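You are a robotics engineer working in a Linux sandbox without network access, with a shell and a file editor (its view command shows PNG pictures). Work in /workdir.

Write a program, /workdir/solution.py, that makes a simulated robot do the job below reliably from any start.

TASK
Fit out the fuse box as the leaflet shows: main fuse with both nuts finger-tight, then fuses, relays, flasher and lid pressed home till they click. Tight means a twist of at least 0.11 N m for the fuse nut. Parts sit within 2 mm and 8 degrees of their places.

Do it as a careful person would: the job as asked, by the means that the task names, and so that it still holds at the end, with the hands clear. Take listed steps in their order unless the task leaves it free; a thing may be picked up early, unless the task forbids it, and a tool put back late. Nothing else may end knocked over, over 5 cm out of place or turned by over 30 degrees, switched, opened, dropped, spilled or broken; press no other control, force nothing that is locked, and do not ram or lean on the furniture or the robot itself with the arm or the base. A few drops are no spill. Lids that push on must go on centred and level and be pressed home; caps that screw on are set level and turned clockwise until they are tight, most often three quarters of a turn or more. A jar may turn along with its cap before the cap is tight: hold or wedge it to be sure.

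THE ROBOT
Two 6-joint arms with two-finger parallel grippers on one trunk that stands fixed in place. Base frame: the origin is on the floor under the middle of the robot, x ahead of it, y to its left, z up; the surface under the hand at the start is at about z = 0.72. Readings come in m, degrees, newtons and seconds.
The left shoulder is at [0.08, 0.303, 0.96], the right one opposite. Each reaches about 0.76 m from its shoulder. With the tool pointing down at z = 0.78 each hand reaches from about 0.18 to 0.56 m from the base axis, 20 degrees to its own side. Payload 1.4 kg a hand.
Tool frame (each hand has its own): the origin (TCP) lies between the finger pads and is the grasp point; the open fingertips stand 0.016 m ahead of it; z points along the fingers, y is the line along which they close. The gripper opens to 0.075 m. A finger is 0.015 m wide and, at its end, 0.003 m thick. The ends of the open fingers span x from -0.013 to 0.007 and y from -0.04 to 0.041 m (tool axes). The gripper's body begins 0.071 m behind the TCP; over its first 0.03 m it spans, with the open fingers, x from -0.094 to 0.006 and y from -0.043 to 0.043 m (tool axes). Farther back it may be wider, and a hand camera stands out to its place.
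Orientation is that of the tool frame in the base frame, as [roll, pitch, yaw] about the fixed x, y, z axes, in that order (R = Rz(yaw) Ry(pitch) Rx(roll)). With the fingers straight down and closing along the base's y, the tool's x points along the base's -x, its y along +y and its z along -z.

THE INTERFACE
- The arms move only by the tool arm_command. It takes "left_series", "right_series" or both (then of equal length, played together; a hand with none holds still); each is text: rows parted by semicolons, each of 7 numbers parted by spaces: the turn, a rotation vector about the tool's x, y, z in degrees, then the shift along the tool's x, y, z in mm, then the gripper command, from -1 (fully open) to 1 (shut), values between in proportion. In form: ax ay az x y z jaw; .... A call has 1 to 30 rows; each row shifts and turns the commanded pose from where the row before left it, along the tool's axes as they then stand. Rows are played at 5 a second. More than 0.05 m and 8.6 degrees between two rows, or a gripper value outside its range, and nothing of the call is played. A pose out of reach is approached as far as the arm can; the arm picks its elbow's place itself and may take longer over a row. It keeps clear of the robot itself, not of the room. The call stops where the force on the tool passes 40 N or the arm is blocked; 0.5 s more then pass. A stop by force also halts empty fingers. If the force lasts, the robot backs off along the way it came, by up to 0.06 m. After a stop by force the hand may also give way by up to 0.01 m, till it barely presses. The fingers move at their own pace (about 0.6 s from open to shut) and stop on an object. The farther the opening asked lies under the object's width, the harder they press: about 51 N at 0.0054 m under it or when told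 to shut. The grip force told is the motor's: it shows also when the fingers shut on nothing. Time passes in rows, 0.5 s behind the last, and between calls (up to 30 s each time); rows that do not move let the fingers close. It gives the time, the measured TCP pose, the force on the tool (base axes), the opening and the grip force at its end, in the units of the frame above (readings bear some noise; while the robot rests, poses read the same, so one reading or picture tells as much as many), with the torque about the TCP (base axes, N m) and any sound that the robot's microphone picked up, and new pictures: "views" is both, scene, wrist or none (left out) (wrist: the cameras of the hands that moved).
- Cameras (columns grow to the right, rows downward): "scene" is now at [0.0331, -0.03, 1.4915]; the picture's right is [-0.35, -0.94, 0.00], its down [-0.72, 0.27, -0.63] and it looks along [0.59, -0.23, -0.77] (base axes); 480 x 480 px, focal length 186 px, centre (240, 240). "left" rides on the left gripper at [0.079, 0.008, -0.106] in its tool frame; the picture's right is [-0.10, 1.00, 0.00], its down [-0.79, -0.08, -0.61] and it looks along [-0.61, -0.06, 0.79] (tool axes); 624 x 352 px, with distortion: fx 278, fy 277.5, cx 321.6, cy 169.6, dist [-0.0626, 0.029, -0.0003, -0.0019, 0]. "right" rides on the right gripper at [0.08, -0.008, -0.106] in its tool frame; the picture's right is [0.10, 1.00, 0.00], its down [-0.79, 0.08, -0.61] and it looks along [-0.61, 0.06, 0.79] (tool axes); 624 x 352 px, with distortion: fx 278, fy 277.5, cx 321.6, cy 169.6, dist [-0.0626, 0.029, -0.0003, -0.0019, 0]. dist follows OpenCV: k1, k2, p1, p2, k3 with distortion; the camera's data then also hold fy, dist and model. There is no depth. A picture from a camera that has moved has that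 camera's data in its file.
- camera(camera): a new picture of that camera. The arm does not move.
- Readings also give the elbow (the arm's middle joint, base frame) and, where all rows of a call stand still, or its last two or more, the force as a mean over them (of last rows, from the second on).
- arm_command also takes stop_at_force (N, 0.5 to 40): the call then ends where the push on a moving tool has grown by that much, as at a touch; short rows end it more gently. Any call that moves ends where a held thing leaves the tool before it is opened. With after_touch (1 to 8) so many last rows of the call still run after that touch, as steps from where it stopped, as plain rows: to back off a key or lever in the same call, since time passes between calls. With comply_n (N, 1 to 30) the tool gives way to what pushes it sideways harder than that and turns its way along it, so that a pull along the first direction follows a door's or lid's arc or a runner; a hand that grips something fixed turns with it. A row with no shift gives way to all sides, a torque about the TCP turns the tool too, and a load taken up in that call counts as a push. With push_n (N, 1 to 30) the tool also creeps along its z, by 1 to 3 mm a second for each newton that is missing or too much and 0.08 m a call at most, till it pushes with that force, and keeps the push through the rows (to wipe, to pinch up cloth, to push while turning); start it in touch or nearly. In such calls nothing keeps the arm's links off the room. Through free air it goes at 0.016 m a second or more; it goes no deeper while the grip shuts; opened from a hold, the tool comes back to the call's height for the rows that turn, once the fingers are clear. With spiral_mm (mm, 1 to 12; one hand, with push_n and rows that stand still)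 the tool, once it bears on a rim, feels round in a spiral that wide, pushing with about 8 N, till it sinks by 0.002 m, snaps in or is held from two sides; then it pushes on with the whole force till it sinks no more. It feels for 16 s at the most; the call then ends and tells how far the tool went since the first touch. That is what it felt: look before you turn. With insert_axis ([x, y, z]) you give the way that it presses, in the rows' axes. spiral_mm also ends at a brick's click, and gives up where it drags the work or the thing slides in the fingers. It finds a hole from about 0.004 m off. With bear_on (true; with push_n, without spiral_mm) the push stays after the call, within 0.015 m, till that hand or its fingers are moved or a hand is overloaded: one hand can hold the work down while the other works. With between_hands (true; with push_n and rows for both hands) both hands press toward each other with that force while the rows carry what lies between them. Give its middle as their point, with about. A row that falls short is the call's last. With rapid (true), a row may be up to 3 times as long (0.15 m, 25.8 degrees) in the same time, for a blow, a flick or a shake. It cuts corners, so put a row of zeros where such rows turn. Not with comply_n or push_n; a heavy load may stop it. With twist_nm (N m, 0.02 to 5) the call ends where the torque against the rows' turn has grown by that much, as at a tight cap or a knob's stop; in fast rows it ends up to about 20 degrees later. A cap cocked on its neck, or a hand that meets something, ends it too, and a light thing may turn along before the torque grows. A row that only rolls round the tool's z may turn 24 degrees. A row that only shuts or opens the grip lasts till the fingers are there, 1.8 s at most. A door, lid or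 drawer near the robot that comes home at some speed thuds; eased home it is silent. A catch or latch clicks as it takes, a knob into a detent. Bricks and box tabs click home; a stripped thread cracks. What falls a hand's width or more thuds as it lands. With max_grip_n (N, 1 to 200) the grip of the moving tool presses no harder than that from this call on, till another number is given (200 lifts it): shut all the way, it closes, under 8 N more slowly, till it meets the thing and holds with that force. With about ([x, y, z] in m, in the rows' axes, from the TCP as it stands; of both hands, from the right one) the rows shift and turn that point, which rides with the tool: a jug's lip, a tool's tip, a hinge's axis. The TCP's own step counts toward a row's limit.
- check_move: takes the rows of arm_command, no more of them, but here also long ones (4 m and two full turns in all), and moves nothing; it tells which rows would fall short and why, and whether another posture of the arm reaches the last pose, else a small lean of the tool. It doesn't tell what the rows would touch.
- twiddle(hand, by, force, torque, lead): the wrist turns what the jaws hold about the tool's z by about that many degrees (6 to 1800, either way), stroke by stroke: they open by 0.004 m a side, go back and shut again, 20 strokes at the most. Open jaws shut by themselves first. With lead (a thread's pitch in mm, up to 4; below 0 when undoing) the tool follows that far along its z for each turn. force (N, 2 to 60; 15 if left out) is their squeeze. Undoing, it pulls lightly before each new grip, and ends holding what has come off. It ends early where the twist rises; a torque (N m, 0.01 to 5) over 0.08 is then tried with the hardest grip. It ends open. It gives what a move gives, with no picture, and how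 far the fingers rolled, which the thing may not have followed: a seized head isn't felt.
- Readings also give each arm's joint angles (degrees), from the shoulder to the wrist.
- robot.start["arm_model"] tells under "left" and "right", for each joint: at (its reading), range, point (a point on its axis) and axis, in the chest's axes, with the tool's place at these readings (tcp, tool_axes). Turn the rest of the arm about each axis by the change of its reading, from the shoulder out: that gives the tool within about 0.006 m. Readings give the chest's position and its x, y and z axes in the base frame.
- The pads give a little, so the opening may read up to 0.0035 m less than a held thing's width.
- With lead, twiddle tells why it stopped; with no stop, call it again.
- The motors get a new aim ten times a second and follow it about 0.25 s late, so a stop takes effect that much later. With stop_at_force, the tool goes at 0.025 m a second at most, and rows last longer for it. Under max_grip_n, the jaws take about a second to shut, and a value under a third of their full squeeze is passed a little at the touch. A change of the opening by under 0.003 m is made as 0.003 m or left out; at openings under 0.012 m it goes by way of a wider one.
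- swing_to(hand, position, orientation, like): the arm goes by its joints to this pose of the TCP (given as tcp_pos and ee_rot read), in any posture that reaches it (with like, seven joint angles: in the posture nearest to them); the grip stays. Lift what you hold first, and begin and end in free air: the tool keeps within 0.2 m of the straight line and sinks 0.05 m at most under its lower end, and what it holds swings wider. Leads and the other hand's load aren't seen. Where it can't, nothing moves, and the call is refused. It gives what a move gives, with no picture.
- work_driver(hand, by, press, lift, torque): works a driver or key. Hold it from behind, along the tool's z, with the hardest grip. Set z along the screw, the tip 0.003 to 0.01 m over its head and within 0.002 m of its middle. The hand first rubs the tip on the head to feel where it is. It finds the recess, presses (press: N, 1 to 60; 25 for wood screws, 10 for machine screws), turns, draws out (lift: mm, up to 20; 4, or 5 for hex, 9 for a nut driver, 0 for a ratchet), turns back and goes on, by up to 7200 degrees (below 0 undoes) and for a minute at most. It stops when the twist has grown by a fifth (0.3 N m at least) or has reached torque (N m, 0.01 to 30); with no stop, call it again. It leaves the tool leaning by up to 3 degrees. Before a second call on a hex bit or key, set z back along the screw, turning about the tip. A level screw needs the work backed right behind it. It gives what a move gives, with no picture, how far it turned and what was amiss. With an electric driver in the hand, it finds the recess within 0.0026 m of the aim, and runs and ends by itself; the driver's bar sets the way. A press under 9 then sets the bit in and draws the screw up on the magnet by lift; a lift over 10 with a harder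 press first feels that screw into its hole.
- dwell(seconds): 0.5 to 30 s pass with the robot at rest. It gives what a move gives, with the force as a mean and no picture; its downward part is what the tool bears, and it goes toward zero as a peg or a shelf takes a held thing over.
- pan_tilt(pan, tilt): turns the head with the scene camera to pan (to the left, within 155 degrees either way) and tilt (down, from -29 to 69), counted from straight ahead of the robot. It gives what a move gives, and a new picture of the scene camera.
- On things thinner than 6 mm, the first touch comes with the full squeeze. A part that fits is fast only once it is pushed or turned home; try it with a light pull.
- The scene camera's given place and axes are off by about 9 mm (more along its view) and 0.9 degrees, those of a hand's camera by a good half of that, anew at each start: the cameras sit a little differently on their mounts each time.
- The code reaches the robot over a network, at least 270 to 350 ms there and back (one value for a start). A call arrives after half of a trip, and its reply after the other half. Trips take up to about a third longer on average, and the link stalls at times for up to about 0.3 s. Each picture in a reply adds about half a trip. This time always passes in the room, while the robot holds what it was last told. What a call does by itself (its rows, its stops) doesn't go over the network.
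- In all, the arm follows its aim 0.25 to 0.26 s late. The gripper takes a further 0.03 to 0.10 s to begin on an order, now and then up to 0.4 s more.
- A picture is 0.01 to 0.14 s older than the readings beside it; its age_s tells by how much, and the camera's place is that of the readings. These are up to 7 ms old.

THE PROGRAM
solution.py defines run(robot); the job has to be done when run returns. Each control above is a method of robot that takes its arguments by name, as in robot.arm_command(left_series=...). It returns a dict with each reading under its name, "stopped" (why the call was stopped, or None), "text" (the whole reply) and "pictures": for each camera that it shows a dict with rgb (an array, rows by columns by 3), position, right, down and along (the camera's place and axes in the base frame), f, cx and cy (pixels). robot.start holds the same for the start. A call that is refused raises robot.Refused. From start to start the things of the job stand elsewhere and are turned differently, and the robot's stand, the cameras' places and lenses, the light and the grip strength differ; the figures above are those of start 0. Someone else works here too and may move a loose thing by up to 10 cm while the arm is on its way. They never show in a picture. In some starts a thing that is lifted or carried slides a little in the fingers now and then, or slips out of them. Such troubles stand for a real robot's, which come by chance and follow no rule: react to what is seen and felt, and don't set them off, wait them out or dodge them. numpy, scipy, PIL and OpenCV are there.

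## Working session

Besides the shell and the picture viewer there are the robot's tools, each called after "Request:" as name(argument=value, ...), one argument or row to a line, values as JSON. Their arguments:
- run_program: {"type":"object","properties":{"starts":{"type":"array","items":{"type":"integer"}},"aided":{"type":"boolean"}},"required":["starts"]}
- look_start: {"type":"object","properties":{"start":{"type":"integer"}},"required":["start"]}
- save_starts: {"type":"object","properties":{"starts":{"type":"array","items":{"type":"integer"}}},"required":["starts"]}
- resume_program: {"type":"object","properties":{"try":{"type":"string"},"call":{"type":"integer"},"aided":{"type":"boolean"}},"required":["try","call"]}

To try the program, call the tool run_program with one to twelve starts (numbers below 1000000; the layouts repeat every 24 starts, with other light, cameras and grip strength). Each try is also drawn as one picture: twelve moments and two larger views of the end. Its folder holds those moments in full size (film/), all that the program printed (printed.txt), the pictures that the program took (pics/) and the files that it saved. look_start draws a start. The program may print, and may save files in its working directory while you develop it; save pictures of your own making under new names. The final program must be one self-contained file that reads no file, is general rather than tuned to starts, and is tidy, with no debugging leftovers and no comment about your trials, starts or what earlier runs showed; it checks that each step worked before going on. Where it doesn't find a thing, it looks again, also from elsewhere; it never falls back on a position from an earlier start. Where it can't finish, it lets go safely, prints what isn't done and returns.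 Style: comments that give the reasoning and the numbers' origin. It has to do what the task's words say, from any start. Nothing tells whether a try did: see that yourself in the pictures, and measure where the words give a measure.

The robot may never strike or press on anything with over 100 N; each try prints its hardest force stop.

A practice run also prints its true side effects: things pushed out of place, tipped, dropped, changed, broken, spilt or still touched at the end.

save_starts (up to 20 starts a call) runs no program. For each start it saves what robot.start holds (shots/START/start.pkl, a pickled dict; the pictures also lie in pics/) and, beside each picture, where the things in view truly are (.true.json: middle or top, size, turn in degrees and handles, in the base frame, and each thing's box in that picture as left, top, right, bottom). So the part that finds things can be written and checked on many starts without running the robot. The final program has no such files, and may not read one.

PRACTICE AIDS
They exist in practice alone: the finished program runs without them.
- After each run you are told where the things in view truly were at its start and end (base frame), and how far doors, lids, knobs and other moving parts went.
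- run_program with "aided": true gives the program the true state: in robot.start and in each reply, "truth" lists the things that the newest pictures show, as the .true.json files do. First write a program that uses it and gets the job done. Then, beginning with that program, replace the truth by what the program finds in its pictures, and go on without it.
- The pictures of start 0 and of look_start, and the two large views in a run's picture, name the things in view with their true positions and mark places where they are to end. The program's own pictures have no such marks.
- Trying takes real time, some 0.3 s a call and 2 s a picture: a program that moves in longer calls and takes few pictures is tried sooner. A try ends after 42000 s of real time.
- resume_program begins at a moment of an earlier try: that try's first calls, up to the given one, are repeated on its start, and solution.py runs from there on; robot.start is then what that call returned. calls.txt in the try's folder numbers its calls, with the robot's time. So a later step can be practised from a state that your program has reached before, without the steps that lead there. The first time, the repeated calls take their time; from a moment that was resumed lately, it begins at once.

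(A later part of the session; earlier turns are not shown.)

```bash
cd /workdir; cat src/s2_arm.py
```

```text
# ---------------------------------------------------------------- the arms

JOINTS = [0, 1, 3, 4, 5, 6]        # the third of the seven readings is a dummy
FULL_OPENING = 0.075
TIP = 16 * MM                      # the fingertips, ahead of the TCP
# Joint stiffness (N m / rad), from force readings against the joints' lag when pressing on the bench.
STIFFNESS = np.array([80.0, 80.0, 80.0, 10.0, 10.0, 10.0])
# Lag at which a joint breaks loose from its friction: first guesses, refined as the arm moves.
FRICTION = np.array([0.6, 1.7, 1.1, 1.3, 1.1, 0.9]) * DEG
STRETCHED = 22 * DEG               # the controller straightens the elbow to about 18 degrees
BENT = 36 * DEG                    # a straighter elbow leaves little room for corrections


def finger_solids(opening):
    """The two fingers as four convex bodies in the tool frame.

    A finger, measured with the other hand's camera, is a wedge: 13 x 3 mm at the tip, its edge
    away from the camera sloping back at 47 degrees, 7 mm thick 30 mm up and 22 mm at its root.
    """
    tip = [(6, 0, 16), (-7, 0, 16), (6, 3, 16), (-7, 3, 16)]
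    waist = [(4.5, 0, -14), (-40, 0, -14), (4.5, 7, -14), (-40, 7, -14)]
    root = [(2, 0, -66), (-94, 0, -55), (2, 22, -66), (-94, 22, -55)]
    return [(np.array(a + b) * MM + [0, opening / 2, 0]) * [1, side, 1]
            for side in (1, -1) for a, b in ((tip, waist), (waist, root))]


GRIPPER_BODY = cuboid((-0.094, -0.05, -0.10), (0.006, 0.05, -0.062))


@functools.lru_cache(maxsize=64)
def gripper_points(opening):
    """Points of the gripper and the wrist, and the distance that each must keep from things."""
    fingers = finger_solids(opening)
    groups = [(fill(fingers[k], 3 * MM), 0.0) for k in (0, 2)] + [(fill(fingers[k], 10 * MM), 4.0) for k in (1, 3)]
    groups += [(fill(GRIPPER_BODY, 14 * MM), 6.0),
               (np.linspace((-0.01, 0, -0.115), (0.07, 0, -0.115), 7), 14.0),    # the camera's stalk
               ([(0.086, 0, -0.114)], 24.0),                                     # the camera
               ([(-0.044, 0, z) for z in (-0.125, -0.15, -0.17, -0.2, -0.24)], 48.0)]
    return (np.vstack([points for points, _ in groups]).astype(np.float32),
            np.concatenate([np.full(len(points), radius * MM, np.float32) for points, radius in groups]))


class Hand:
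    """One arm with its gripper and camera.

    Joint values `q` are always motor readings.  `tool(q)` is where the tool truly is: it adds the
    joint errors found by `calibrate`.  The command is tracked as joint values too, since friction
    and stiffness belong to the joints.
    """

    def __init__(self, robot, side):
        self.robot, self.side = robot, side
        start, model = robot.start, robot.start["arm_model"][side]
        chest = np.array(start["chest position"], float)
        self.q_start = np.array(model["at"])[JOINTS] * DEG
        self.limits = np.array(model["range"])[JOINTS] * DEG
        self.points = np.array(model["point"])[JOINTS] + chest
        self.axes = np.array([unit(model["axis"][j]) for j in JOINTS])
        self.twists = np.zeros((6, 4, 4))
        self.twists[:, :3, :3], self.twists[:, :3, 3] = np.cross(np.eye(3), self.axes[:, None]), np.cross(self.points, self.axes)
        axes = Rotation.from_matrix(np.array(model["tool_axes"]).T).as_matrix()
        self.tool_start = pose(model["tcp"] + chest, axes)
        self.shoulder, hinge, elbow, pitch, yaw, _ = self.points
        wrist = yaw + self.axes[4] * ((pitch - yaw) @ self.axes[4])     # where the last two axes meet
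        self.wrist = apply(inv(self.tool_start), wrist)
        self.hinge = np.linalg.norm((hinge - self.shoulder)[:2]) + 1j * (hinge - self.shoulder)[2]
        self.links = np.linalg.norm([elbow - hinge, pitch - elbow, wrist - pitch], axis=1)
        self.signs = np.sign(self.angles(self.forward(self.q_start + 0.01)) - self.angles(self.tool_start))
        self.zeros = self.q_start - self.signs * self.angles(self.tool_start)
        self.edge = {1: FRICTION.copy(), -1: FRICTION.copy()}
        self.jaw = -1.0
        self.load, self.grip = None, None       # the part that is held, and its pose in the tool frame
        self.heard = ""
        self.adrift = False
        self.read(start)
        self.command = self.q.copy()
        self.eye_drawn = inv(self.forward(self.q)) @ View(start["pictures"][side]).T
        self.set_errors(np.zeros(17))
        self.sightings = []

    # -- kinematics

    def chain(self, q):
        """Tool poses by the arm's model, and their Jacobians (joints by rows; shift, then turn)."""
        angles = (q - self.q_start)[..., None, None]
        M = np.eye(4) + np.sin(angles) * self.twists + (1 - np.cos(angles)) * (self.twists @ self.twists)
        for j in range(1, 6):
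            M[..., j, :, :] = M[..., j - 1, :, :] @ M[..., j, :, :]
        T = M[..., 5, :, :] @ self.tool_start
        axes, points = ((M[..., :3, :3] @ vectors[..., None])[..., 0] for vectors in (self.axes, self.points))
        return T, np.concatenate([np.cross(axes, T[..., None, :3, 3] - points - M[..., :3, 3]), axes], -1)

    def forward(self, q):
        return self.chain(q)[0]

    def droop(self, q):
        """How far the joints give under the arm's weight: 0.44 degrees at the shoulder and 0.68 at the
        wrist for a level link; the wrist's yaw has 0.17 of play to each side."""
        _, lift, bend, wrist, yaw, _ = np.moveaxis((q - self.zeros) * self.signs, -1, 0)
        level = np.cos(lift - bend + wrist)
        shoulder = np.cos(lift) + 0.6 * np.cos(lift - bend) + 0.25 * level
        none = np.zeros_like(level)
        return np.stack([none, -0.44 * shoulder, none, -0.68 * level * np.cos(yaw), -0.17 * np.tanh(10 * np.sin(yaw)), none], -1) * DEG * self.signs

    def slip(self, q):
        """True joint angles less the readings.  Besides a fixed offset and the droop there is a share
        that acts like a shift and a tilt of the arm's foot, up to 8.6 degrees in any joint.  Form and
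        figures were fitted to pictures of the box from some hundred postures."""
        T, J = self.chain(q)
        wanted = J[..., :3] @ (self.foot + np.cross(self.tilt, T[..., :3, 3] - self.shoulder))[..., None] + J[..., 3:] @ self.tilt[:, None]
        share = np.linalg.solve(J @ np.swapaxes(J, -1, -2) + 0.008 ** 2 * np.eye(6), wanted)[..., 0]
        return self.offsets + self.droop(q) + share / np.maximum(1, np.abs(share).max(-1, keepdims=True) / (8.6 * DEG))

    def tool(self, q=None):
        q = self.q if q is None else np.asarray(q)
        return self.forward(q + self.slip(q))

    def set_errors(self, errors):
        """Errors of the six joints, of the camera's place (6) and of the arm's foot (3 shifts, 2 tilts).

        The same fit gives their means, and shows that the large errors of the wrist come with others
        that keep the tool near its place: 4.2 mm of the foot for a degree of pitch, and 0.3 degrees of
        the first joint for one of yaw.
        """
        self.errors = errors
        self.offsets = errors[:6] + [0.3 * errors[4], 0.09 * DEG, 0.2 * DEG, 0, 0, 0]
        self.eye = nudge(self.eye_drawn, errors[6:12])
        self.foot = errors[12:15] + (np.array([4.2, 0, -0.6]) * errors[3] / DEG + [1.3, 0, -1.4]) * MM
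        self.tilt = np.array([errors[15], errors[16] - 0.89 * DEG, 0])

    def angles(self, T):
        """The arm's six angles for tool poses T, each up to a sign and a constant; NaN if too far.

        Shoulder, elbow and wrist pitch work in one upright plane, in which a point is written as a
        complex number: reach + i height.
        """
        wrist = T[..., :3, :3] @ self.wrist + T[..., :3, 3] - self.shoulder
        swing = np.arctan2(wrist[..., 1], wrist[..., 0])
        flat = (T[..., 0, :3] + 1j * T[..., 1, :3]) * np.exp(-1j * swing)[..., None]
        x, y, z = np.moveaxis(flat.real + 1j * T[..., 2, :3], -1, 0)
        z = z / np.abs(z)
        upper, fore, short = self.links
        span = np.hypot(wrist[..., 0], wrist[..., 1]) + 1j * wrist[..., 2] - short * z - self.hinge
        cosine = (np.abs(span) ** 2 - upper ** 2 - fore ** 2) / (2 * upper * fore)
        bend = np.arccos(np.where(np.abs(cosine) < 1, cosine, np.nan))
        lift = np.angle(span) + np.arctan2(fore * np.sin(bend), upper + fore * np.cos(bend))
        return np.stack([swing, lift, bend, wrap(np.angle(z) - lift + bend), np.arcsin(flat.imag[..., 2].clip(-1, 1)),
                         np.arctan2((y / z).imag, -(x / z).imag)], -1)

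    def postures(self, T, elbow=BENT, margin=4 * DEG):
        """Readings at which the tool is truly at the poses T; NaN where the arm cannot take them."""
        true = self.angles(T) * self.signs + self.zeros
        q = true - self.offsets
        near = ((q > self.limits[:, 0] - 5 * DEG) & (q < self.limits[:, 1] + 5 * DEG)).all(-1)
        for _ in range(5 * near.any()):
            q[near] = true[near] - self.slip(q[near])
        fine = near & ((q > self.limits[:, 0] + margin) & (q < self.limits[:, 1] - margin)).all(-1) & (q[..., 2] > elbow)
        return np.where(fine[..., None], q, np.nan)

    def solve(self, T, elbow=STRETCHED, margin=2 * DEG):
        q = self.postures(T, elbow, margin)
        if np.isnan(q[0]):
            raise Trouble("out of the %s arm's reach" % self.side)
        return q

    # -- readings

    def read(self, reply):
        """Takes the state from a reply.  The joints come in tenths of a degree, and the tool's
        position in tenths of a millimetre; together they give the joints more finely."""
        name = self.side + "_"
        q = np.array(reply[name + "joint angles"], float)[JOINTS] * DEG
        R = Rotation.from_euler("xyz", reply[name + "ee_rot"], degrees=True).as_matrix()
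        self.reading = pose(reply[name + "tcp_pos"], R)
        T, J = self.chain(q)
        weights = np.array([6e3] * 3 + [2e3] * 9)
        error = np.r_[self.reading[:3, 3] - T[:3, 3], rotvec(R @ T[:3, :3].T), np.zeros(6)]
        self.q = q + np.linalg.lstsq(np.vstack([J.T, np.eye(6)]) * weights[:, None], error * weights, rcond=None)[0]
        self.opening = reply[name + "opening"]
        self.grip_force = reply[name + "gripper_force"]
        self.force = np.array(reply.get(name + "mean force", reply[name + "contact_force"]), float)
        self.moment = np.array(reply[name + "moment"], float)
        self.reply = reply

    def view(self, picture=None):
        """A picture of this hand's camera (a new one if none is given) with its true pose."""
        view = View(picture or self.robot.camera(camera=self.side)["pictures"][self.side])
        view.q, view.opening, view.tool, view.hand = self.q.copy(), self.opening, self.tool(), self
        view.T = view.tool @ self.eye
        margin = 2 if len(self.sightings) > 8 else 16        # pixels; the camera's mount is some 5 mm off at first
        view.free = view.outside([apply(view.tool, body) for body in finger_solids(self.opening) + [fill(GRIPPER_BODY, 0.02)]], margin)
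        keep_view(view)  #DBG
        return view

    # -- moving

    def rows(self, commands):
        """Rows for arm_command that pass through the given joint commands."""
        rows, last = [], self.command
        for q in commands:
            step = between(self.forward(last), self.forward(q))
            parts = int(max(np.linalg.norm(step[:3]) / 0.045, np.linalg.norm(step[3:]) / (7.8 * DEG))) + 1
            for k in range(parts):
                d = between(*(self.forward(last + (q - last) * (k + i) / parts) for i in (0, 1)))
                rows.append(" ".join("%.4f" % v for v in (*d[3:] / DEG, *d[:3] / MM, self.jaw)))
            last = q
        return rows

    def send(self, rows, **options):
        reply = self.robot.arm_command(**{self.side + "_series": ";".join(rows)}, **options)
        self.take(reply)
        return reply

    def take(self, reply):
        self.read(reply)
        self.heard += " ".join(line for line in reply["text"].splitlines() if line.startswith("heard"))
        trace(self, reply)  #DBG

    def play(self, commands, **options):
        """Commands the joints as given.  Returns whether all of it was played."""
        if self.adrift:
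            self.rebase()
        rows = self.rows(commands)
        for first in range(0, len(rows), 30):
            reply = self.send(rows[first:first + 30], **options)
            if reply["stopped"] or "out of reach" in reply["text"]:
                self.rebase()
                return False
        self.command = np.array(commands[-1])
        return True

    def rebase(self):
        """After a stop or a built-in routine the command is unknown: sets it to where the arm is."""
        angles = Rotation.from_matrix(self.reading[:3, :3]).as_euler("xyz", degrees=True)
        self.command = self.q.copy()
        try:
            self.take(self.robot.swing_to(hand=self.side, position=self.reading[:3, 3].tolist(),
                                          orientation=angles.tolist(), like=self.reply[self.side + "_joint angles"]))
            self.adrift = False
        except self.robot.Refused:      # too near the robot's body: tried again before the next move
            log("rebase refused")  #DBG
            self.adrift = True

    def lead(self, direction):
        return np.where(direction > 0, self.edge[1], -self.edge[-1]) * np.abs(direction)

    def learn(self, missed, way, gain):
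        """A joint that fell short has more friction than was thought, one that overshot has less."""
        for j in np.flatnonzero(way):
            edge = self.edge[int(way[j])]
            edge[j] = np.clip(edge[j] + gain[j] * np.clip(missed[j] * way[j], -0.6 * DEG, 0.6 * DEG), 0.1 * DEG, FRICTION[j] + 1.5 * DEG)

    def must_play(self, commands, **options):
        if not self.play(commands, **options):
            raise Trouble("the %s arm was stopped: %s" % (self.side, self.reply["stopped"]))

    def follow(self, path, learn=True, push=0.0, **options):
        """Moves the joints along `path`.  A joint only turns while its command leads it by its
        friction lag, so that lead is added on the way and taken off at the end."""
        at, way, commands = self.q.copy(), np.zeros(6), []
        for q in path:
            moving = np.abs(q - at) > 0.04 * DEG
            way = np.where(moving, np.sign(q - at), way)
            if not commands:
                commands.append(at + 0.8 * self.lead(way))
            at = np.where(moving, q, at)
            commands.append(at + self.lead(way) - push * self.lever((0, 0, TIP))[:, 2] / STIFFNESS)
        self.must_play(commands + commands[-1:] * 2 + [at], **options)
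        if learn:
            self.learn(at - self.q, way, np.full(6, 0.6))

    def kick(self, step, **options):
        """A small step of the joints.  A lead that lasts for only one row moves a joint by 0.3 of what
        it has beyond the friction, which gives finer steps than stick and slip otherwise allow."""
        start, way = self.q.copy(), np.sign(step)
        short = np.abs(step) < 0.35 * DEG
        held = start + np.where(short, 0, step + self.lead(way))
        peak = held + np.where(short, step / 0.3 + self.lead(way) + 0.2 * DEG * way, 0)
        self.must_play([held] * (0 if short.all() else 2) + [peak, start + step], **options)
        self.learn(start + step - self.q, way, np.where(short, 1.0, 0.5))

    def line(self, T, step=15 * MM, start=None):
        """Joint path that takes the tool straight to T."""
        A = self.tool(start)
        d = between(A, T)
        count = int(max(np.linalg.norm(d[:3]) / step, np.linalg.norm(d[3:]) / (5 * DEG))) + 1
        return [self.solve(nudge(A, d * k / count), STRETCHED - 4 * DEG, DEG) for k in range(1, count + 1)]

    def arc(self, goal, start=None):
        """Joint path that turns all joints evenly, in steps of about a row."""
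        q = self.q if start is None else start
        count = int(np.abs((goal - q) / [4, 4, 4, 5, 6, 7]).max() / DEG) + 1
        return [q + (goal - q) * k / count for k in range(1, count + 1)]

    def go(self, T, step=15 * MM, **options):
        self.follow(self.line(T, step), **options)

    def lever(self, point):
        """How `point` of the tool moves with each joint (by rows)."""
        T, J = self.chain(self.q + self.slip(self.q))
        return J[:, :3] + np.cross(J[:, 3:], T[:3, :3] @ point)

    def settle(self, T, point=(0, 0, TIP), within=0.5 * MM, angle=0.7 * DEG, scale=(1, 1, 1), tries=10):
        """Brings `point` of the tool onto its place in the pose T; returns the distance left.

        T may be a function that tells the pose from a new picture.  The wrist is left alone once it
        is within `angle`, and the large joints make up for it.  `scale` weighs the error along the
        base's axes.
        """
        options = {"views": "wrist"} if callable(T) else {}
        if callable(T):
            self.play([self.command], **options)
        for attempt in range(tries + 1):
            goal = T(self.view(self.reply["pictures"][self.side])) if callable(T) else T
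            error = apply(goal, point) - apply(self.tool(), point)
            left, step = np.linalg.norm(error * scale), self.solve(goal) - self.q
            step[3:] *= np.abs(step[3:]) > angle * np.array([1, 0.7, 0.7]) * (1 + 0.15 * attempt)
            if (left < within * (1 + 0.1 * attempt) and not step[3:].any()) or attempt == tries:
                log('settled', attempt, error / MM)  #DBG
                return left
            J = self.lever(point)
            step[:3] = np.linalg.solve(J[:3] @ J[:3].T + 1e-4 * np.eye(3), J[:3] @ (error - step[3:] @ J[3:]))
            step[:3] *= np.linalg.norm(J[:3] * scale, axis=1) * np.abs(step[:3]) > 0.45 * within
            self.kick(step, **options)

    def dip(self, force, rows=4):
        """Lowers the tool by the shoulder alone until it bears with about `force`: a way that is known
        exactly, since the other joints stay stuck."""
        down = -self.lever((0, 0, TIP))[1, 2] * np.eye(6)[1]
        start = self.q + 0.9 * self.lead(np.sign(down))
        extra = force * down / STIFFNESS + 0.1 * self.lead(np.sign(down))
        self.play([start + extra * k / rows for k in range(rows + 1)] + [start + extra] * 2 + [self.q.copy()], views="wrist")

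    def press(self, T, point, force, rise=5, hold=3):
        """Moves `point` of the tool straight to its place in T and pushes on with `force`, then eases off.

        Each joint is commanded beyond its place by just the torque that this force asks of it.  A
        plain command beyond the contact would push askew and let the soft wrist fold.
        """
        goal = self.solve(T, STRETCHED - 4 * DEG, DEG)
        torque = self.lever(point) @ force
        way = np.where(np.abs(goal - self.q) > 0.12 * DEG, np.sign(goal - self.q), 0)
        start = self.q + 0.9 * self.lead(way)
        peak = goal + 0.9 * self.lead(way) + torque / STIFFNESS
        self.play([start + (peak - start) * k / rise for k in range(rise + 1)] + [peak] * hold)
        return self.force

    def ease(self):
        self.play([(self.command + self.q) / 2, self.q.copy()])

    def set_opening(self, opening):
        """Opens or closes the fingers to a width, with the arm at rest."""
        self.jaw = float(np.clip(1 - 2 * opening / FULL_OPENING, -1, 1))
        self.play([self.command] * 3)
```

```bash
cd /workdir; cat src/s3_box.py src/s3k_kinds.py src/s4_cal.py
```

```text
# ---------------------------------------------------------------- the fuse box
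# Box frame: origin in the middle of the top, x to the back (the blade fuses are in front), y to the
# left.  All figures were measured on a mosaic of hand-camera pictures of the top.

BOX_HALF = np.array([67.5, 95.0]) * MM
BOX_HEIGHT = 28 * MM
# The white print: centre of brightness x, y, middle x, y, size x, y and amount of white (mm, mm2).
MARKS = np.array(
    [(23.97, 70.16, 23.5, 70.1, 10.8, 22.0, 105), (24.43, 23.09, 23.5, 23.1, 10.8, 21.2, 95),
     (24.17, -23.89, 23.5, -23.9, 10.8, 22.0, 107), (23.71, -70.47, 23.7, -69.7, 5.0, 27.3, 63),
     (-12.36, 74.46, -12.3, 74.3, 6.4, 14.2, 38), (-12.40, 36.23, -12.3, 36.3, 6.4, 14.4, 38),
     (-16.34, -42.46, -16.3, -42.8, 5.8, 36.3, 106)]
    + [(x, y, -60.3, 70 - 20 * k, 6.6, 4.8 if white < 20 else 9.2, white) for k, (x, y, white) in enumerate(
        [(-60.48, 69.84, 27), (-60.44, 49.80, 27), (-60.36, 29.97, 29), (-60.43, 9.79, 27),
         (-60.29, -10.05, 30), (-60.37, -30.19, 29), (-60.21, -49.81, 17), (-60.32, -69.87, 30)])])
MARK_POINTS = np.c_[MARKS[:, :2] * MM, np.zeros(len(MARKS))]
STUDS = np.array([(0.5, -18.0, 0.0), (0.5, -68.0, 0.0)]) * MM
STUD_TOP = 19 * MM
CASE = brick((-71, -98.5, -28), (71, 98.5, 0), None)
FLANGES = brick((-60, -119, -28), (60, 119, -24), None)
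BOLTS = [prism(5.5, -24, -20, None, 8, at) for at in itertools.product((-45, 45), (-110, 110))]
POSTS = [prism(4, 0, STUD_TOP / MM, None, 8, stud[:2] / MM) for stud in STUDS]
# A wooden parts block is mounted beside the box.  Behind them stands the leaflet, leaning back by 36 degrees.
BLOCK = brick((-74, -359, -28), (94, -151, -12), None)
LEAFLET = brick((0, -210, 0), (60, 210, 330), None)
LEAFLET_LEAN = turn(y=36 * DEG)
NEIGHBOUR = brick((-100, 530, -28), (400, 1000, 50), None)        # the things of another job


def sketch_box(xs, ys):
    """The box's top as a grey picture over a grid of the box frame."""
    P = grid(xs, ys)[..., :2]
    image = np.where((np.abs(P) < BOX_HALF).all(-1), 0.0, 0.35)
    for _, _, x, y, dx, dy, white in MARKS:
        image[(np.abs(P / MM - (x, y)) < (dx / 2, dy / 2)).all(-1)] = white / (dx * dy)
    return image.astype(np.float32)


def best_matches(image, draw, yaws, count=1, valid=None):
    """Correlates `image` with the templates draw(yaw); returns (score, yaw, row, column) peaks."""
    scores = []
    for yaw in yaws:
        template = draw(yaw)
        pad = [(n // 2, n // 2) for n in template.shape[:2]] + [(0, 0)] * (image.ndim - 2)
        scores.append(cv2.matchTemplate(np.pad(image, pad), template, cv2.TM_CCORR) / np.linalg.norm(template))
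    scores, peaks = np.array(scores), []
    for _ in range(count):
        k, row, column = np.unravel_index(scores.argmax(), scores.shape)
        peaks.append((scores[k, row, column], yaws[k], row, column))
        scores[:, max(0, row - 20):row + 20, max(0, column - 20):column + 20] = -np.inf
    return peaks


def box_candidates(view, bench):
    """Likely box poses in a head picture: a dark slab with the brown parts block on its right."""
    cell = 4 * MM
    xs, ys = np.arange(0.2, 0.9, cell), np.arange(-0.7, 0.7, cell)
    uv = view.project(grid(xs, ys, bench + 0.02))
    logs = np.log(view.sample(uv) + 8)
    planes = np.dstack([logs.mean(2), 2 * (logs[..., 0] - logs[..., 2])])
    planes -= np.median(planes[40:110, 90:260], axis=(0, 1))
    planes = np.clip(planes, -0.8, 0.8) * view.sample(uv, view.free)[..., None]

    def draw(yaw):
        P = np.abs(apply(turn(z=-yaw), grid(*[np.arange(-90, 91) * cell] * 2))[..., None, :2] - [(0, 0), (0.01, -0.255)])
        box, block = ((P[..., k, :] < half).all(-1) for k, half in enumerate((BOX_HALF, (0.084, 0.104))))
        around = (P[..., 0, :] < BOX_HALF + 0.04).all(-1) & ~box
        return (box[..., None] * [-1, -0.7] + around[..., None] * [0.6, 0.4] + block[..., None] * [0, 0.6]).astype(np.float32)

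    peaks = best_matches(planes.astype(np.float32), draw, np.arange(-60, 61, 4) * DEG, 3)
    return [shift(xs[row], ys[column], bench + BOX_HEIGHT) @ turn(z=yaw) for _, yaw, row, column in peaks]


def search_marks(view, box):
    """The box's pose as this view has it, searched up to 70 mm and 14 degrees around `box`."""
    cell = 1.5 * MM
    xs, ys = np.arange(-100, 101) * cell, np.arange(-120, 121) * cell
    best = None
    for rise in (-0.015, 0.0, 0.015):
        uv = view.project(apply(box, grid(xs, ys, rise)))
        grey, free = view.sample(uv).min(-1), view.sample(uv, view.free)
        ground = cv2.morphologyEx(cv2.GaussianBlur(grey, (0, 0), 0.7), cv2.MORPH_OPEN, np.ones((11, 11)))
        dark = ground < np.percentile(grey[60:140, 70:170], 30) * 1.5 + 5
        marks = cv2.GaussianBlur(np.clip((grey - ground) / (ground + 30), 0, 1.5) * dark * free, (0, 0), 1.5)
        top = cv2.GaussianBlur(sketch_box(xs[50:-50], ys[50:-50]) * (np.abs(grid(xs[50:-50], ys[50:-50])[..., :2]) < BOX_HALF).all(-1),
                               (0, 0), 1.5)
        top -= cv2.GaussianBlur(top, (0, 0), 6)
        middle = (top.shape[1] // 2, top.shape[0] // 2)
        peak = best_matches(marks, lambda yaw: cv2.warpAffine(top, cv2.getRotationMatrix2D(middle, yaw / DEG, 1), top.shape[::-1]),
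                            np.arange(-14, 15, 2) * DEG)[0]
        if best is None or peak[0] > best[0]:
            best = peak[0], box @ shift(xs[peak[2]], ys[peak[3]], rise) @ turn(z=peak[1])
    return best[1]


def measure_marks(view, box, free, margin):
    """Centres of brightness of the marks that lie in plain sight: their numbers and pixels.

    Blur does not move such a centre.  A mark that is partly covered shows too little or too much
    white, compared with the others, and is left out.
    """
    found = []
    for k, (_, _, x, y, dx, dy, white) in enumerate(MARKS):
        xs, ys = (c + np.arange(-n, n + 1) * 0.4 for c, n in ((x, int((dx / 2 + margin) / 0.4)), (y, int((dy / 2 + margin) / 0.4))))
        P = grid(xs * MM, ys * MM)
        uv = view.project(apply(box, P))
        if view.sample(uv, free).min() < 1:
            continue
        grey = view.sample(uv).min(-1)
        ground = np.percentile(np.r_[grey[0], grey[-1], grey[:, 0], grey[:, -1]], 40)
        weight = np.clip(grey - ground - 0.08 * (grey.max() - ground), 0, None)
        if grey.max() > 1.25 * ground + 8:
            centre = (P * weight[..., None]).sum((0, 1)) / weight.sum()
            found.append((k, weight.sum() / white, *view.project(apply(box, centre))))
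    found = np.array(found).reshape(-1, 4)
    if len(found):
        found = found[np.abs(np.log(found[:, 1] / np.median(found[:, 1]))) < 0.45]
    return found[:, 0].astype(int), found[:, 2:]


def sight_box(view, box, covers=(), loose=False):
    """The box's pose as this view has it, starting from `box`; None if too few marks fit.

    `covers` are convex bodies in the box frame that may hide marks.  With `loose` the start is
    taken to be rough in all six degrees of freedom; otherwise height and tilt are trusted more.
    """
    prior = np.array([20, 20, 20, 100, 100, 100] if loose else [4, 4, 1.0, 5, 5, 15]) * MM
    d = np.zeros(6)
    for margin in (4.0, 3.5, 3.0, 2.8, 2.8) if loose else (3.3, 2.8, 2.8):
        seen = nudge(box, d)
        free = view.free * view.outside([apply(seen, body) for body in [post.corners for post in POSTS] + list(covers)])
        marks, uv = measure_marks(view, seen, free, margin)
        if len(marks) < 4:
            return None
        fit = least_squares(lambda x: np.r_[(view.project(apply(nudge(box, x * prior), MARK_POINTS[marks])) - uv).ravel() / 0.3, x],
                            d / prior, loss="soft_l1", max_nfev=15)
        d = fit.x * prior
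    good = np.linalg.norm(fit.fun[:-6].reshape(-1, 2), axis=1) < 2.5
    view.marks = marks[good], uv[good]
    if good.sum() < max(4, 0.6 * len(marks)) or (loose and good.sum() < 7):
        return None
    return nudge(box, d)


# ---------------------------------------------------------------- the parts
# A part's frame has its origin in the middle of its body; when it is fitted, its axes are the box's,
# and its head points up.  Sizes were measured with the hand cameras.

X, Y, Z = np.eye(3)
# The flat of a finger near its tip, in the tool frame.
PAD = np.array([(x, 0, 16 - s) for s in np.arange(0, 26, 0.5) for x in np.arange(6, -7.1 - 1.1 * s, -0.5)]) * MM


class Grip:
    """A way to hold a part: closing along `across` from the side `up`, with the tool leaning by `lean`.

    The fingers reach `depth` under the part's face.  They are centred on it, or else they leave
    `out` of its head free for the other hand.  `G` is the tool's pose in the part's frame.
    """

    def __init__(self, kind, up, across, lean, depth, out=None):
        self.touch = depth > np.ptp(kind.body.corners @ up) - 0.5 * MM      # the fingertips go down to the bench
        if kind.name == "main" and up[2] > 0.5 and abs(across[1]) > 0.5:
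            depth = min(depth, 10.5 * MM)                                    # or to the main fuse's tabs
        self.up, self.lean, self.depth, self.out = up, lean, depth, out
        corners = kind.shape.corners if abs(across[2]) > 0.5 else kind.body.corners
        low, high = (corners @ across).min(), (corners @ across).max()
        self.width = high - low
        R = rot((0, -lean, 0))
        pad = PAD @ R.T
        sunk = depth - pad[:, 2].max()
        touching = pad[pad[:, 2] + sunk > 0, 0]
        along = -touching.mean() if out is None else kind.half[2] - out - touching.max()
        face = pose(up * (kind.body.corners @ up).max() + across * (low + high) / 2, np.array([np.cross(up, across), across, -up]).T)
        self.G = face @ pose((along, 0, sunk), R)


class Kind:
    """A sort of part.

    ups    directions that can point up when it lies, one of each set that looks alike
    depth  how far below its head the fingers hold it when they fit it (mm)
    entry  how far above its seat it first meets the box (mm)
    turns  how many turns about its z fit its seat
    """

    def __init__(self, name, solids, ups, depth, entry, turns=2):
        self.name, self.shape, self.ups = name, Shape(solids, name == "flasher"), np.array(ups, float)
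        self.body, self.colour = solids[0], solids[0].colour
        self.half = self.body.corners.max(0)
        self.depth, self.entry = depth * MM, entry * MM
        self.turns = np.array([turn(z=2 * np.pi * k / turns) for k in range(turns)])
        self.flat = name in ("nut", "main", "lid")        # fitted as it lies; the others lie on their side

    def resting(self, up, x, y, yaw, level):
        """Poses on a level surface; `yaw` is the heading of the head, or else of the part's x."""
        ahead = X if abs(up[2]) > 0.5 else Z
        R = Rotation.from_rotvec(np.multiply.outer(yaw, UP)).as_matrix() @ np.array([ahead, np.cross(up, ahead), up])
        return poses(np.stack(np.broadcast_arrays(x, y, level - (self.shape.corners @ up).min()), -1), R)

    def up(self, T):
        """The direction of the part that points up at the pose T."""
        if self.name == "flasher" and abs(T[2, 2]) < 0.7:
            return unit(T[2, :3] * (1, 1, 0))
        normals = self.body.planes[:, :3]
        return normals[(normals @ T[2, :3]).argmax()].round(6)

    def acrosses(self, up):
        """The directions along which the fingers can close, coming from `up`."""
        if abs(up[2]) < 0.5:
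            lines = [Z] if self.name == "nut" else [np.cross(Z, up), Z]
        elif self.name == "nut":
            lines = [rot((0, 0, k * 60 * DEG)) @ Y for k in range(3)]
        else:
            lines = [Y, X]
        return [sign * line for line in lines for sign in (1, -1)]

    def deepest(self, up):
        """How deep the fingers go for a part that lies on the bench."""
        height = np.ptp(self.shape.corners @ up)
        return self.depth if up[2] > 0.5 else height if height < 8 * MM else min(height - 2 * MM, 21 * MM)

    def top_grips(self):
        """Grips for fitting it."""
        return [Grip(self, Z, across, lean * DEG, self.depth) for across in self.acrosses(Z) for lean in (0, 10, 20, 30, 40, 48, -15, -30)]

    def side_grips(self, up):
        """Grips for offering it to the other hand."""
        return [Grip(self, up, np.cross(Z, up), lean * DEG, self.deepest(up), self.depth + 0.5 * MM) for lean in (0, -15, -30, 12)]

    def any_grips(self, up):
        """Grips for moving it."""
        return [Grip(self, up, across, lean * DEG, self.deepest(up) * share)
                for across in self.acrosses(up) for lean in (0, 15, 30, 40, 50, -20, -40) for share in (1.0, 0.7)]


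def centred(size, colour, at=(0, 0, 0)):
    return brick(np.array(at) - np.array(size) / 2, np.array(at) + np.array(size) / 2, colour)


def blade(colour):
    pins = [centred((5.2, 0.7, 6.5), "neutral", (x, 0, -9.4)) for x in (-4.65, 4.65)]
    return Kind("blade", [centred((19.1, 5.1, 12.3), colour)] + pins, [Y, X, -Z, Z], 7, 6.5)


def cartridge(colour):
    return Kind("cartridge", [centred((12, 14, 22), colour)], [X, Y, Z], 7, 12.5)


def relay(colour):
    pins = [centred((0.8, 6.3, 11), "warm", (8.4, 0, -18))]
    pins += [centred((6.3, 0.8, 11), "warm", (x, y, -18)) for x, y in ((0, 8.4), (0, -8.4), (-8.0, 0))]
    return Kind("relay", [centred((28, 28, 25), colour)] + pins, [-Y, -Z, Z], 11, 11, turns=1)


KINDS = {**{colour + " blade": blade(colour) for colour in ("red", "blue", "yellow", "green", "warm")},
         **{colour + " cartridge": cartridge(colour) for colour in ("pink", "green")},
         **{colour + " relay": relay(colour) for colour in ("neutral", "blue")},
         "flasher": Kind("flasher", [prism(14, -10, 13, "neutral"), prism(14, -13, -10, "black")]
                         + [centred((6.3, 0.8, 11), "warm", (0, y, -18.5)) for y in (-5, 5)], [Y, -Z, Z], 11, 11),
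         "nut": Kind("nut", [prism(7.5, -5, 5, "neutral", 6)], [Z, Y], 10, 14.2, turns=24),
         "main": Kind("main", [centred((18, 26, 12), "neutral")] + [centred((16, 21, 1.5), "warm", (0, y, -5.25)) for y in (-23.5, 23.5)],
                      [Z, -Z, X], 12, 16),
         "lid": Kind("lid", [centred((12, 50, 16), "dark"), brick((-71, -98.5, -51), (71, 98.5, -8), None)], [Z], 16, 5)}


class Part:
    """One part of the job.  `seat` is its pose in the box frame when it is fitted."""

    def __init__(self, name, kind, x, y, z, black=None):
        self.name, self.kind, self.seat = name, KINDS[kind], shift(x * MM, y * MM, z * MM)
        self.black = black      # what tells it from a grey or black part of like shape
        self.T = None           # where it was last seen
        self.fitted = self.doubted = False


def parts_list():
    """The parts in the order of the leaflet."""
    blades = [("10 A", "red"), ("15 A", "blue"), ("20 A", "yellow"), ("10 A", "red"),
              ("30 A", "green"), ("15 A", "blue"), ("5 A", "warm"), ("20 A", "yellow")]
    return [Part("main fuse", "main", 0.5, -43, 9.3), Part("left nut", "nut", 0.5, -18, 9.8), Part("right nut", "nut", 0.5, -68, 9.8),
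            Part("30 A cartridge", "pink cartridge", 0.6, 74, -1.5), Part("40 A cartridge", "green cartridge", 0.6, 36, -1.5),
            Part("horn relay", "neutral relay", 43.5, 70.1, 12.5, True), Part("fan relay", "blue relay", 43.5, 23.1, 12.5),
            Part("pump relay", "neutral relay", 43.5, -23.9, 12.5, False), Part("flasher", "flasher", 43.5, -70, 13, False),
            *[Part("%s fuse of slot %d" % (rating, k + 1), colour + " blade", -43.4, 70 - 20 * k, 6.15)
              for k, (rating, colour) in enumerate(blades)],
            Part("lid", "lid", 0, 0, 46)]


# ---------------------------------------------------------------- calibration
# The readings are some degrees and millimetres off, anew at each start.  Pictures of the box from a
# dozen postures give each joint's error, the camera's place on the gripper and the box's pose.

# Spread of the unknowns: those of `Hand.set_errors`; the box's x, y, z and yaw.
ARM_SPREAD = np.r_[np.array([0.22, 0.27, 0.27, 2.5, 1.5, 2]) * DEG, np.array([3, 3, 5]) * MM, [0.33 * DEG] * 3,
                   np.array([1.7, 2, 1.3]) * MM, [0.25 * DEG] * 2]
BOX_SPREAD = np.array([30 * MM, 30 * MM, 0.5 * MM, 6 * DEG])
PLAY = np.array([0.1, 0.04, 0.04, 0.06, 0.08, 0.08]) * DEG     # of each joint, unseen by its motor


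def mark_errors(view, box, camera):
    view.T = camera
    return (view.project(apply(box, MARK_POINTS[view.marks[0]])) - view.marks[1]).ravel()


def whitener(hand, view, box):
    """Weights for a picture's mark errors: the joints' play moves all of its marks together."""
    errors = np.array([mark_errors(view, box, T @ hand.eye) for T in hand.tool(view.q + np.vstack([np.zeros(6), np.diag(PLAY)]))])
    sway = errors[1:] - errors[0]
    return np.linalg.inv(np.linalg.cholesky(sway.T @ sway + 0.2 ** 2 * np.eye(sway.shape[1])))


def calibrate(hands, box, bench):
    """Fits the hands to their sightings of the box; returns the box."""
    hands = [hand for hand in hands if hand.sightings]
    weights = [[whitener(hand, view, box) for view in hand.sightings] for hand in hands]
    origin = shift(z=bench + BOX_HEIGHT - box[2, 3]) @ box

    def unpack(x):
        for hand, errors in zip(hands, x[4:].reshape(len(hands), -1)):
            hand.set_errors(errors * ARM_SPREAD)
        d = x[:4] * BOX_SPREAD
        return origin @ shift(*d[:3]) @ turn(z=d[3])

    def misfit(x):
        box, parts = unpack(x), [x]
        for hand, weight in zip(hands, weights):
            cameras = hand.tool([view.q for view in hand.sightings]) @ hand.eye
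            parts += [W @ mark_errors(view, box, T) for view, W, T in zip(hand.sightings, weight, cameras)]
        return np.concatenate(parts)

    start = np.concatenate([np.zeros(4)] + [hand.errors / ARM_SPREAD for hand in hands])
    fit = least_squares(misfit, start, loss="soft_l1", f_scale=2.5, max_nfev=8, ftol=1e-3)
    box = unpack(fit.x)
    for hand in hands: log('cal', hand.side, len(hand.sightings), hand.errors / np.repeat([DEG, MM, DEG, MM, DEG], [6, 3, 3, 3, 2]), box[:3, 3] / MM, '%.2f %.2f' % (heading(box[:, 0]) / DEG, fit.fun.std()))  #DBG
    return box
```

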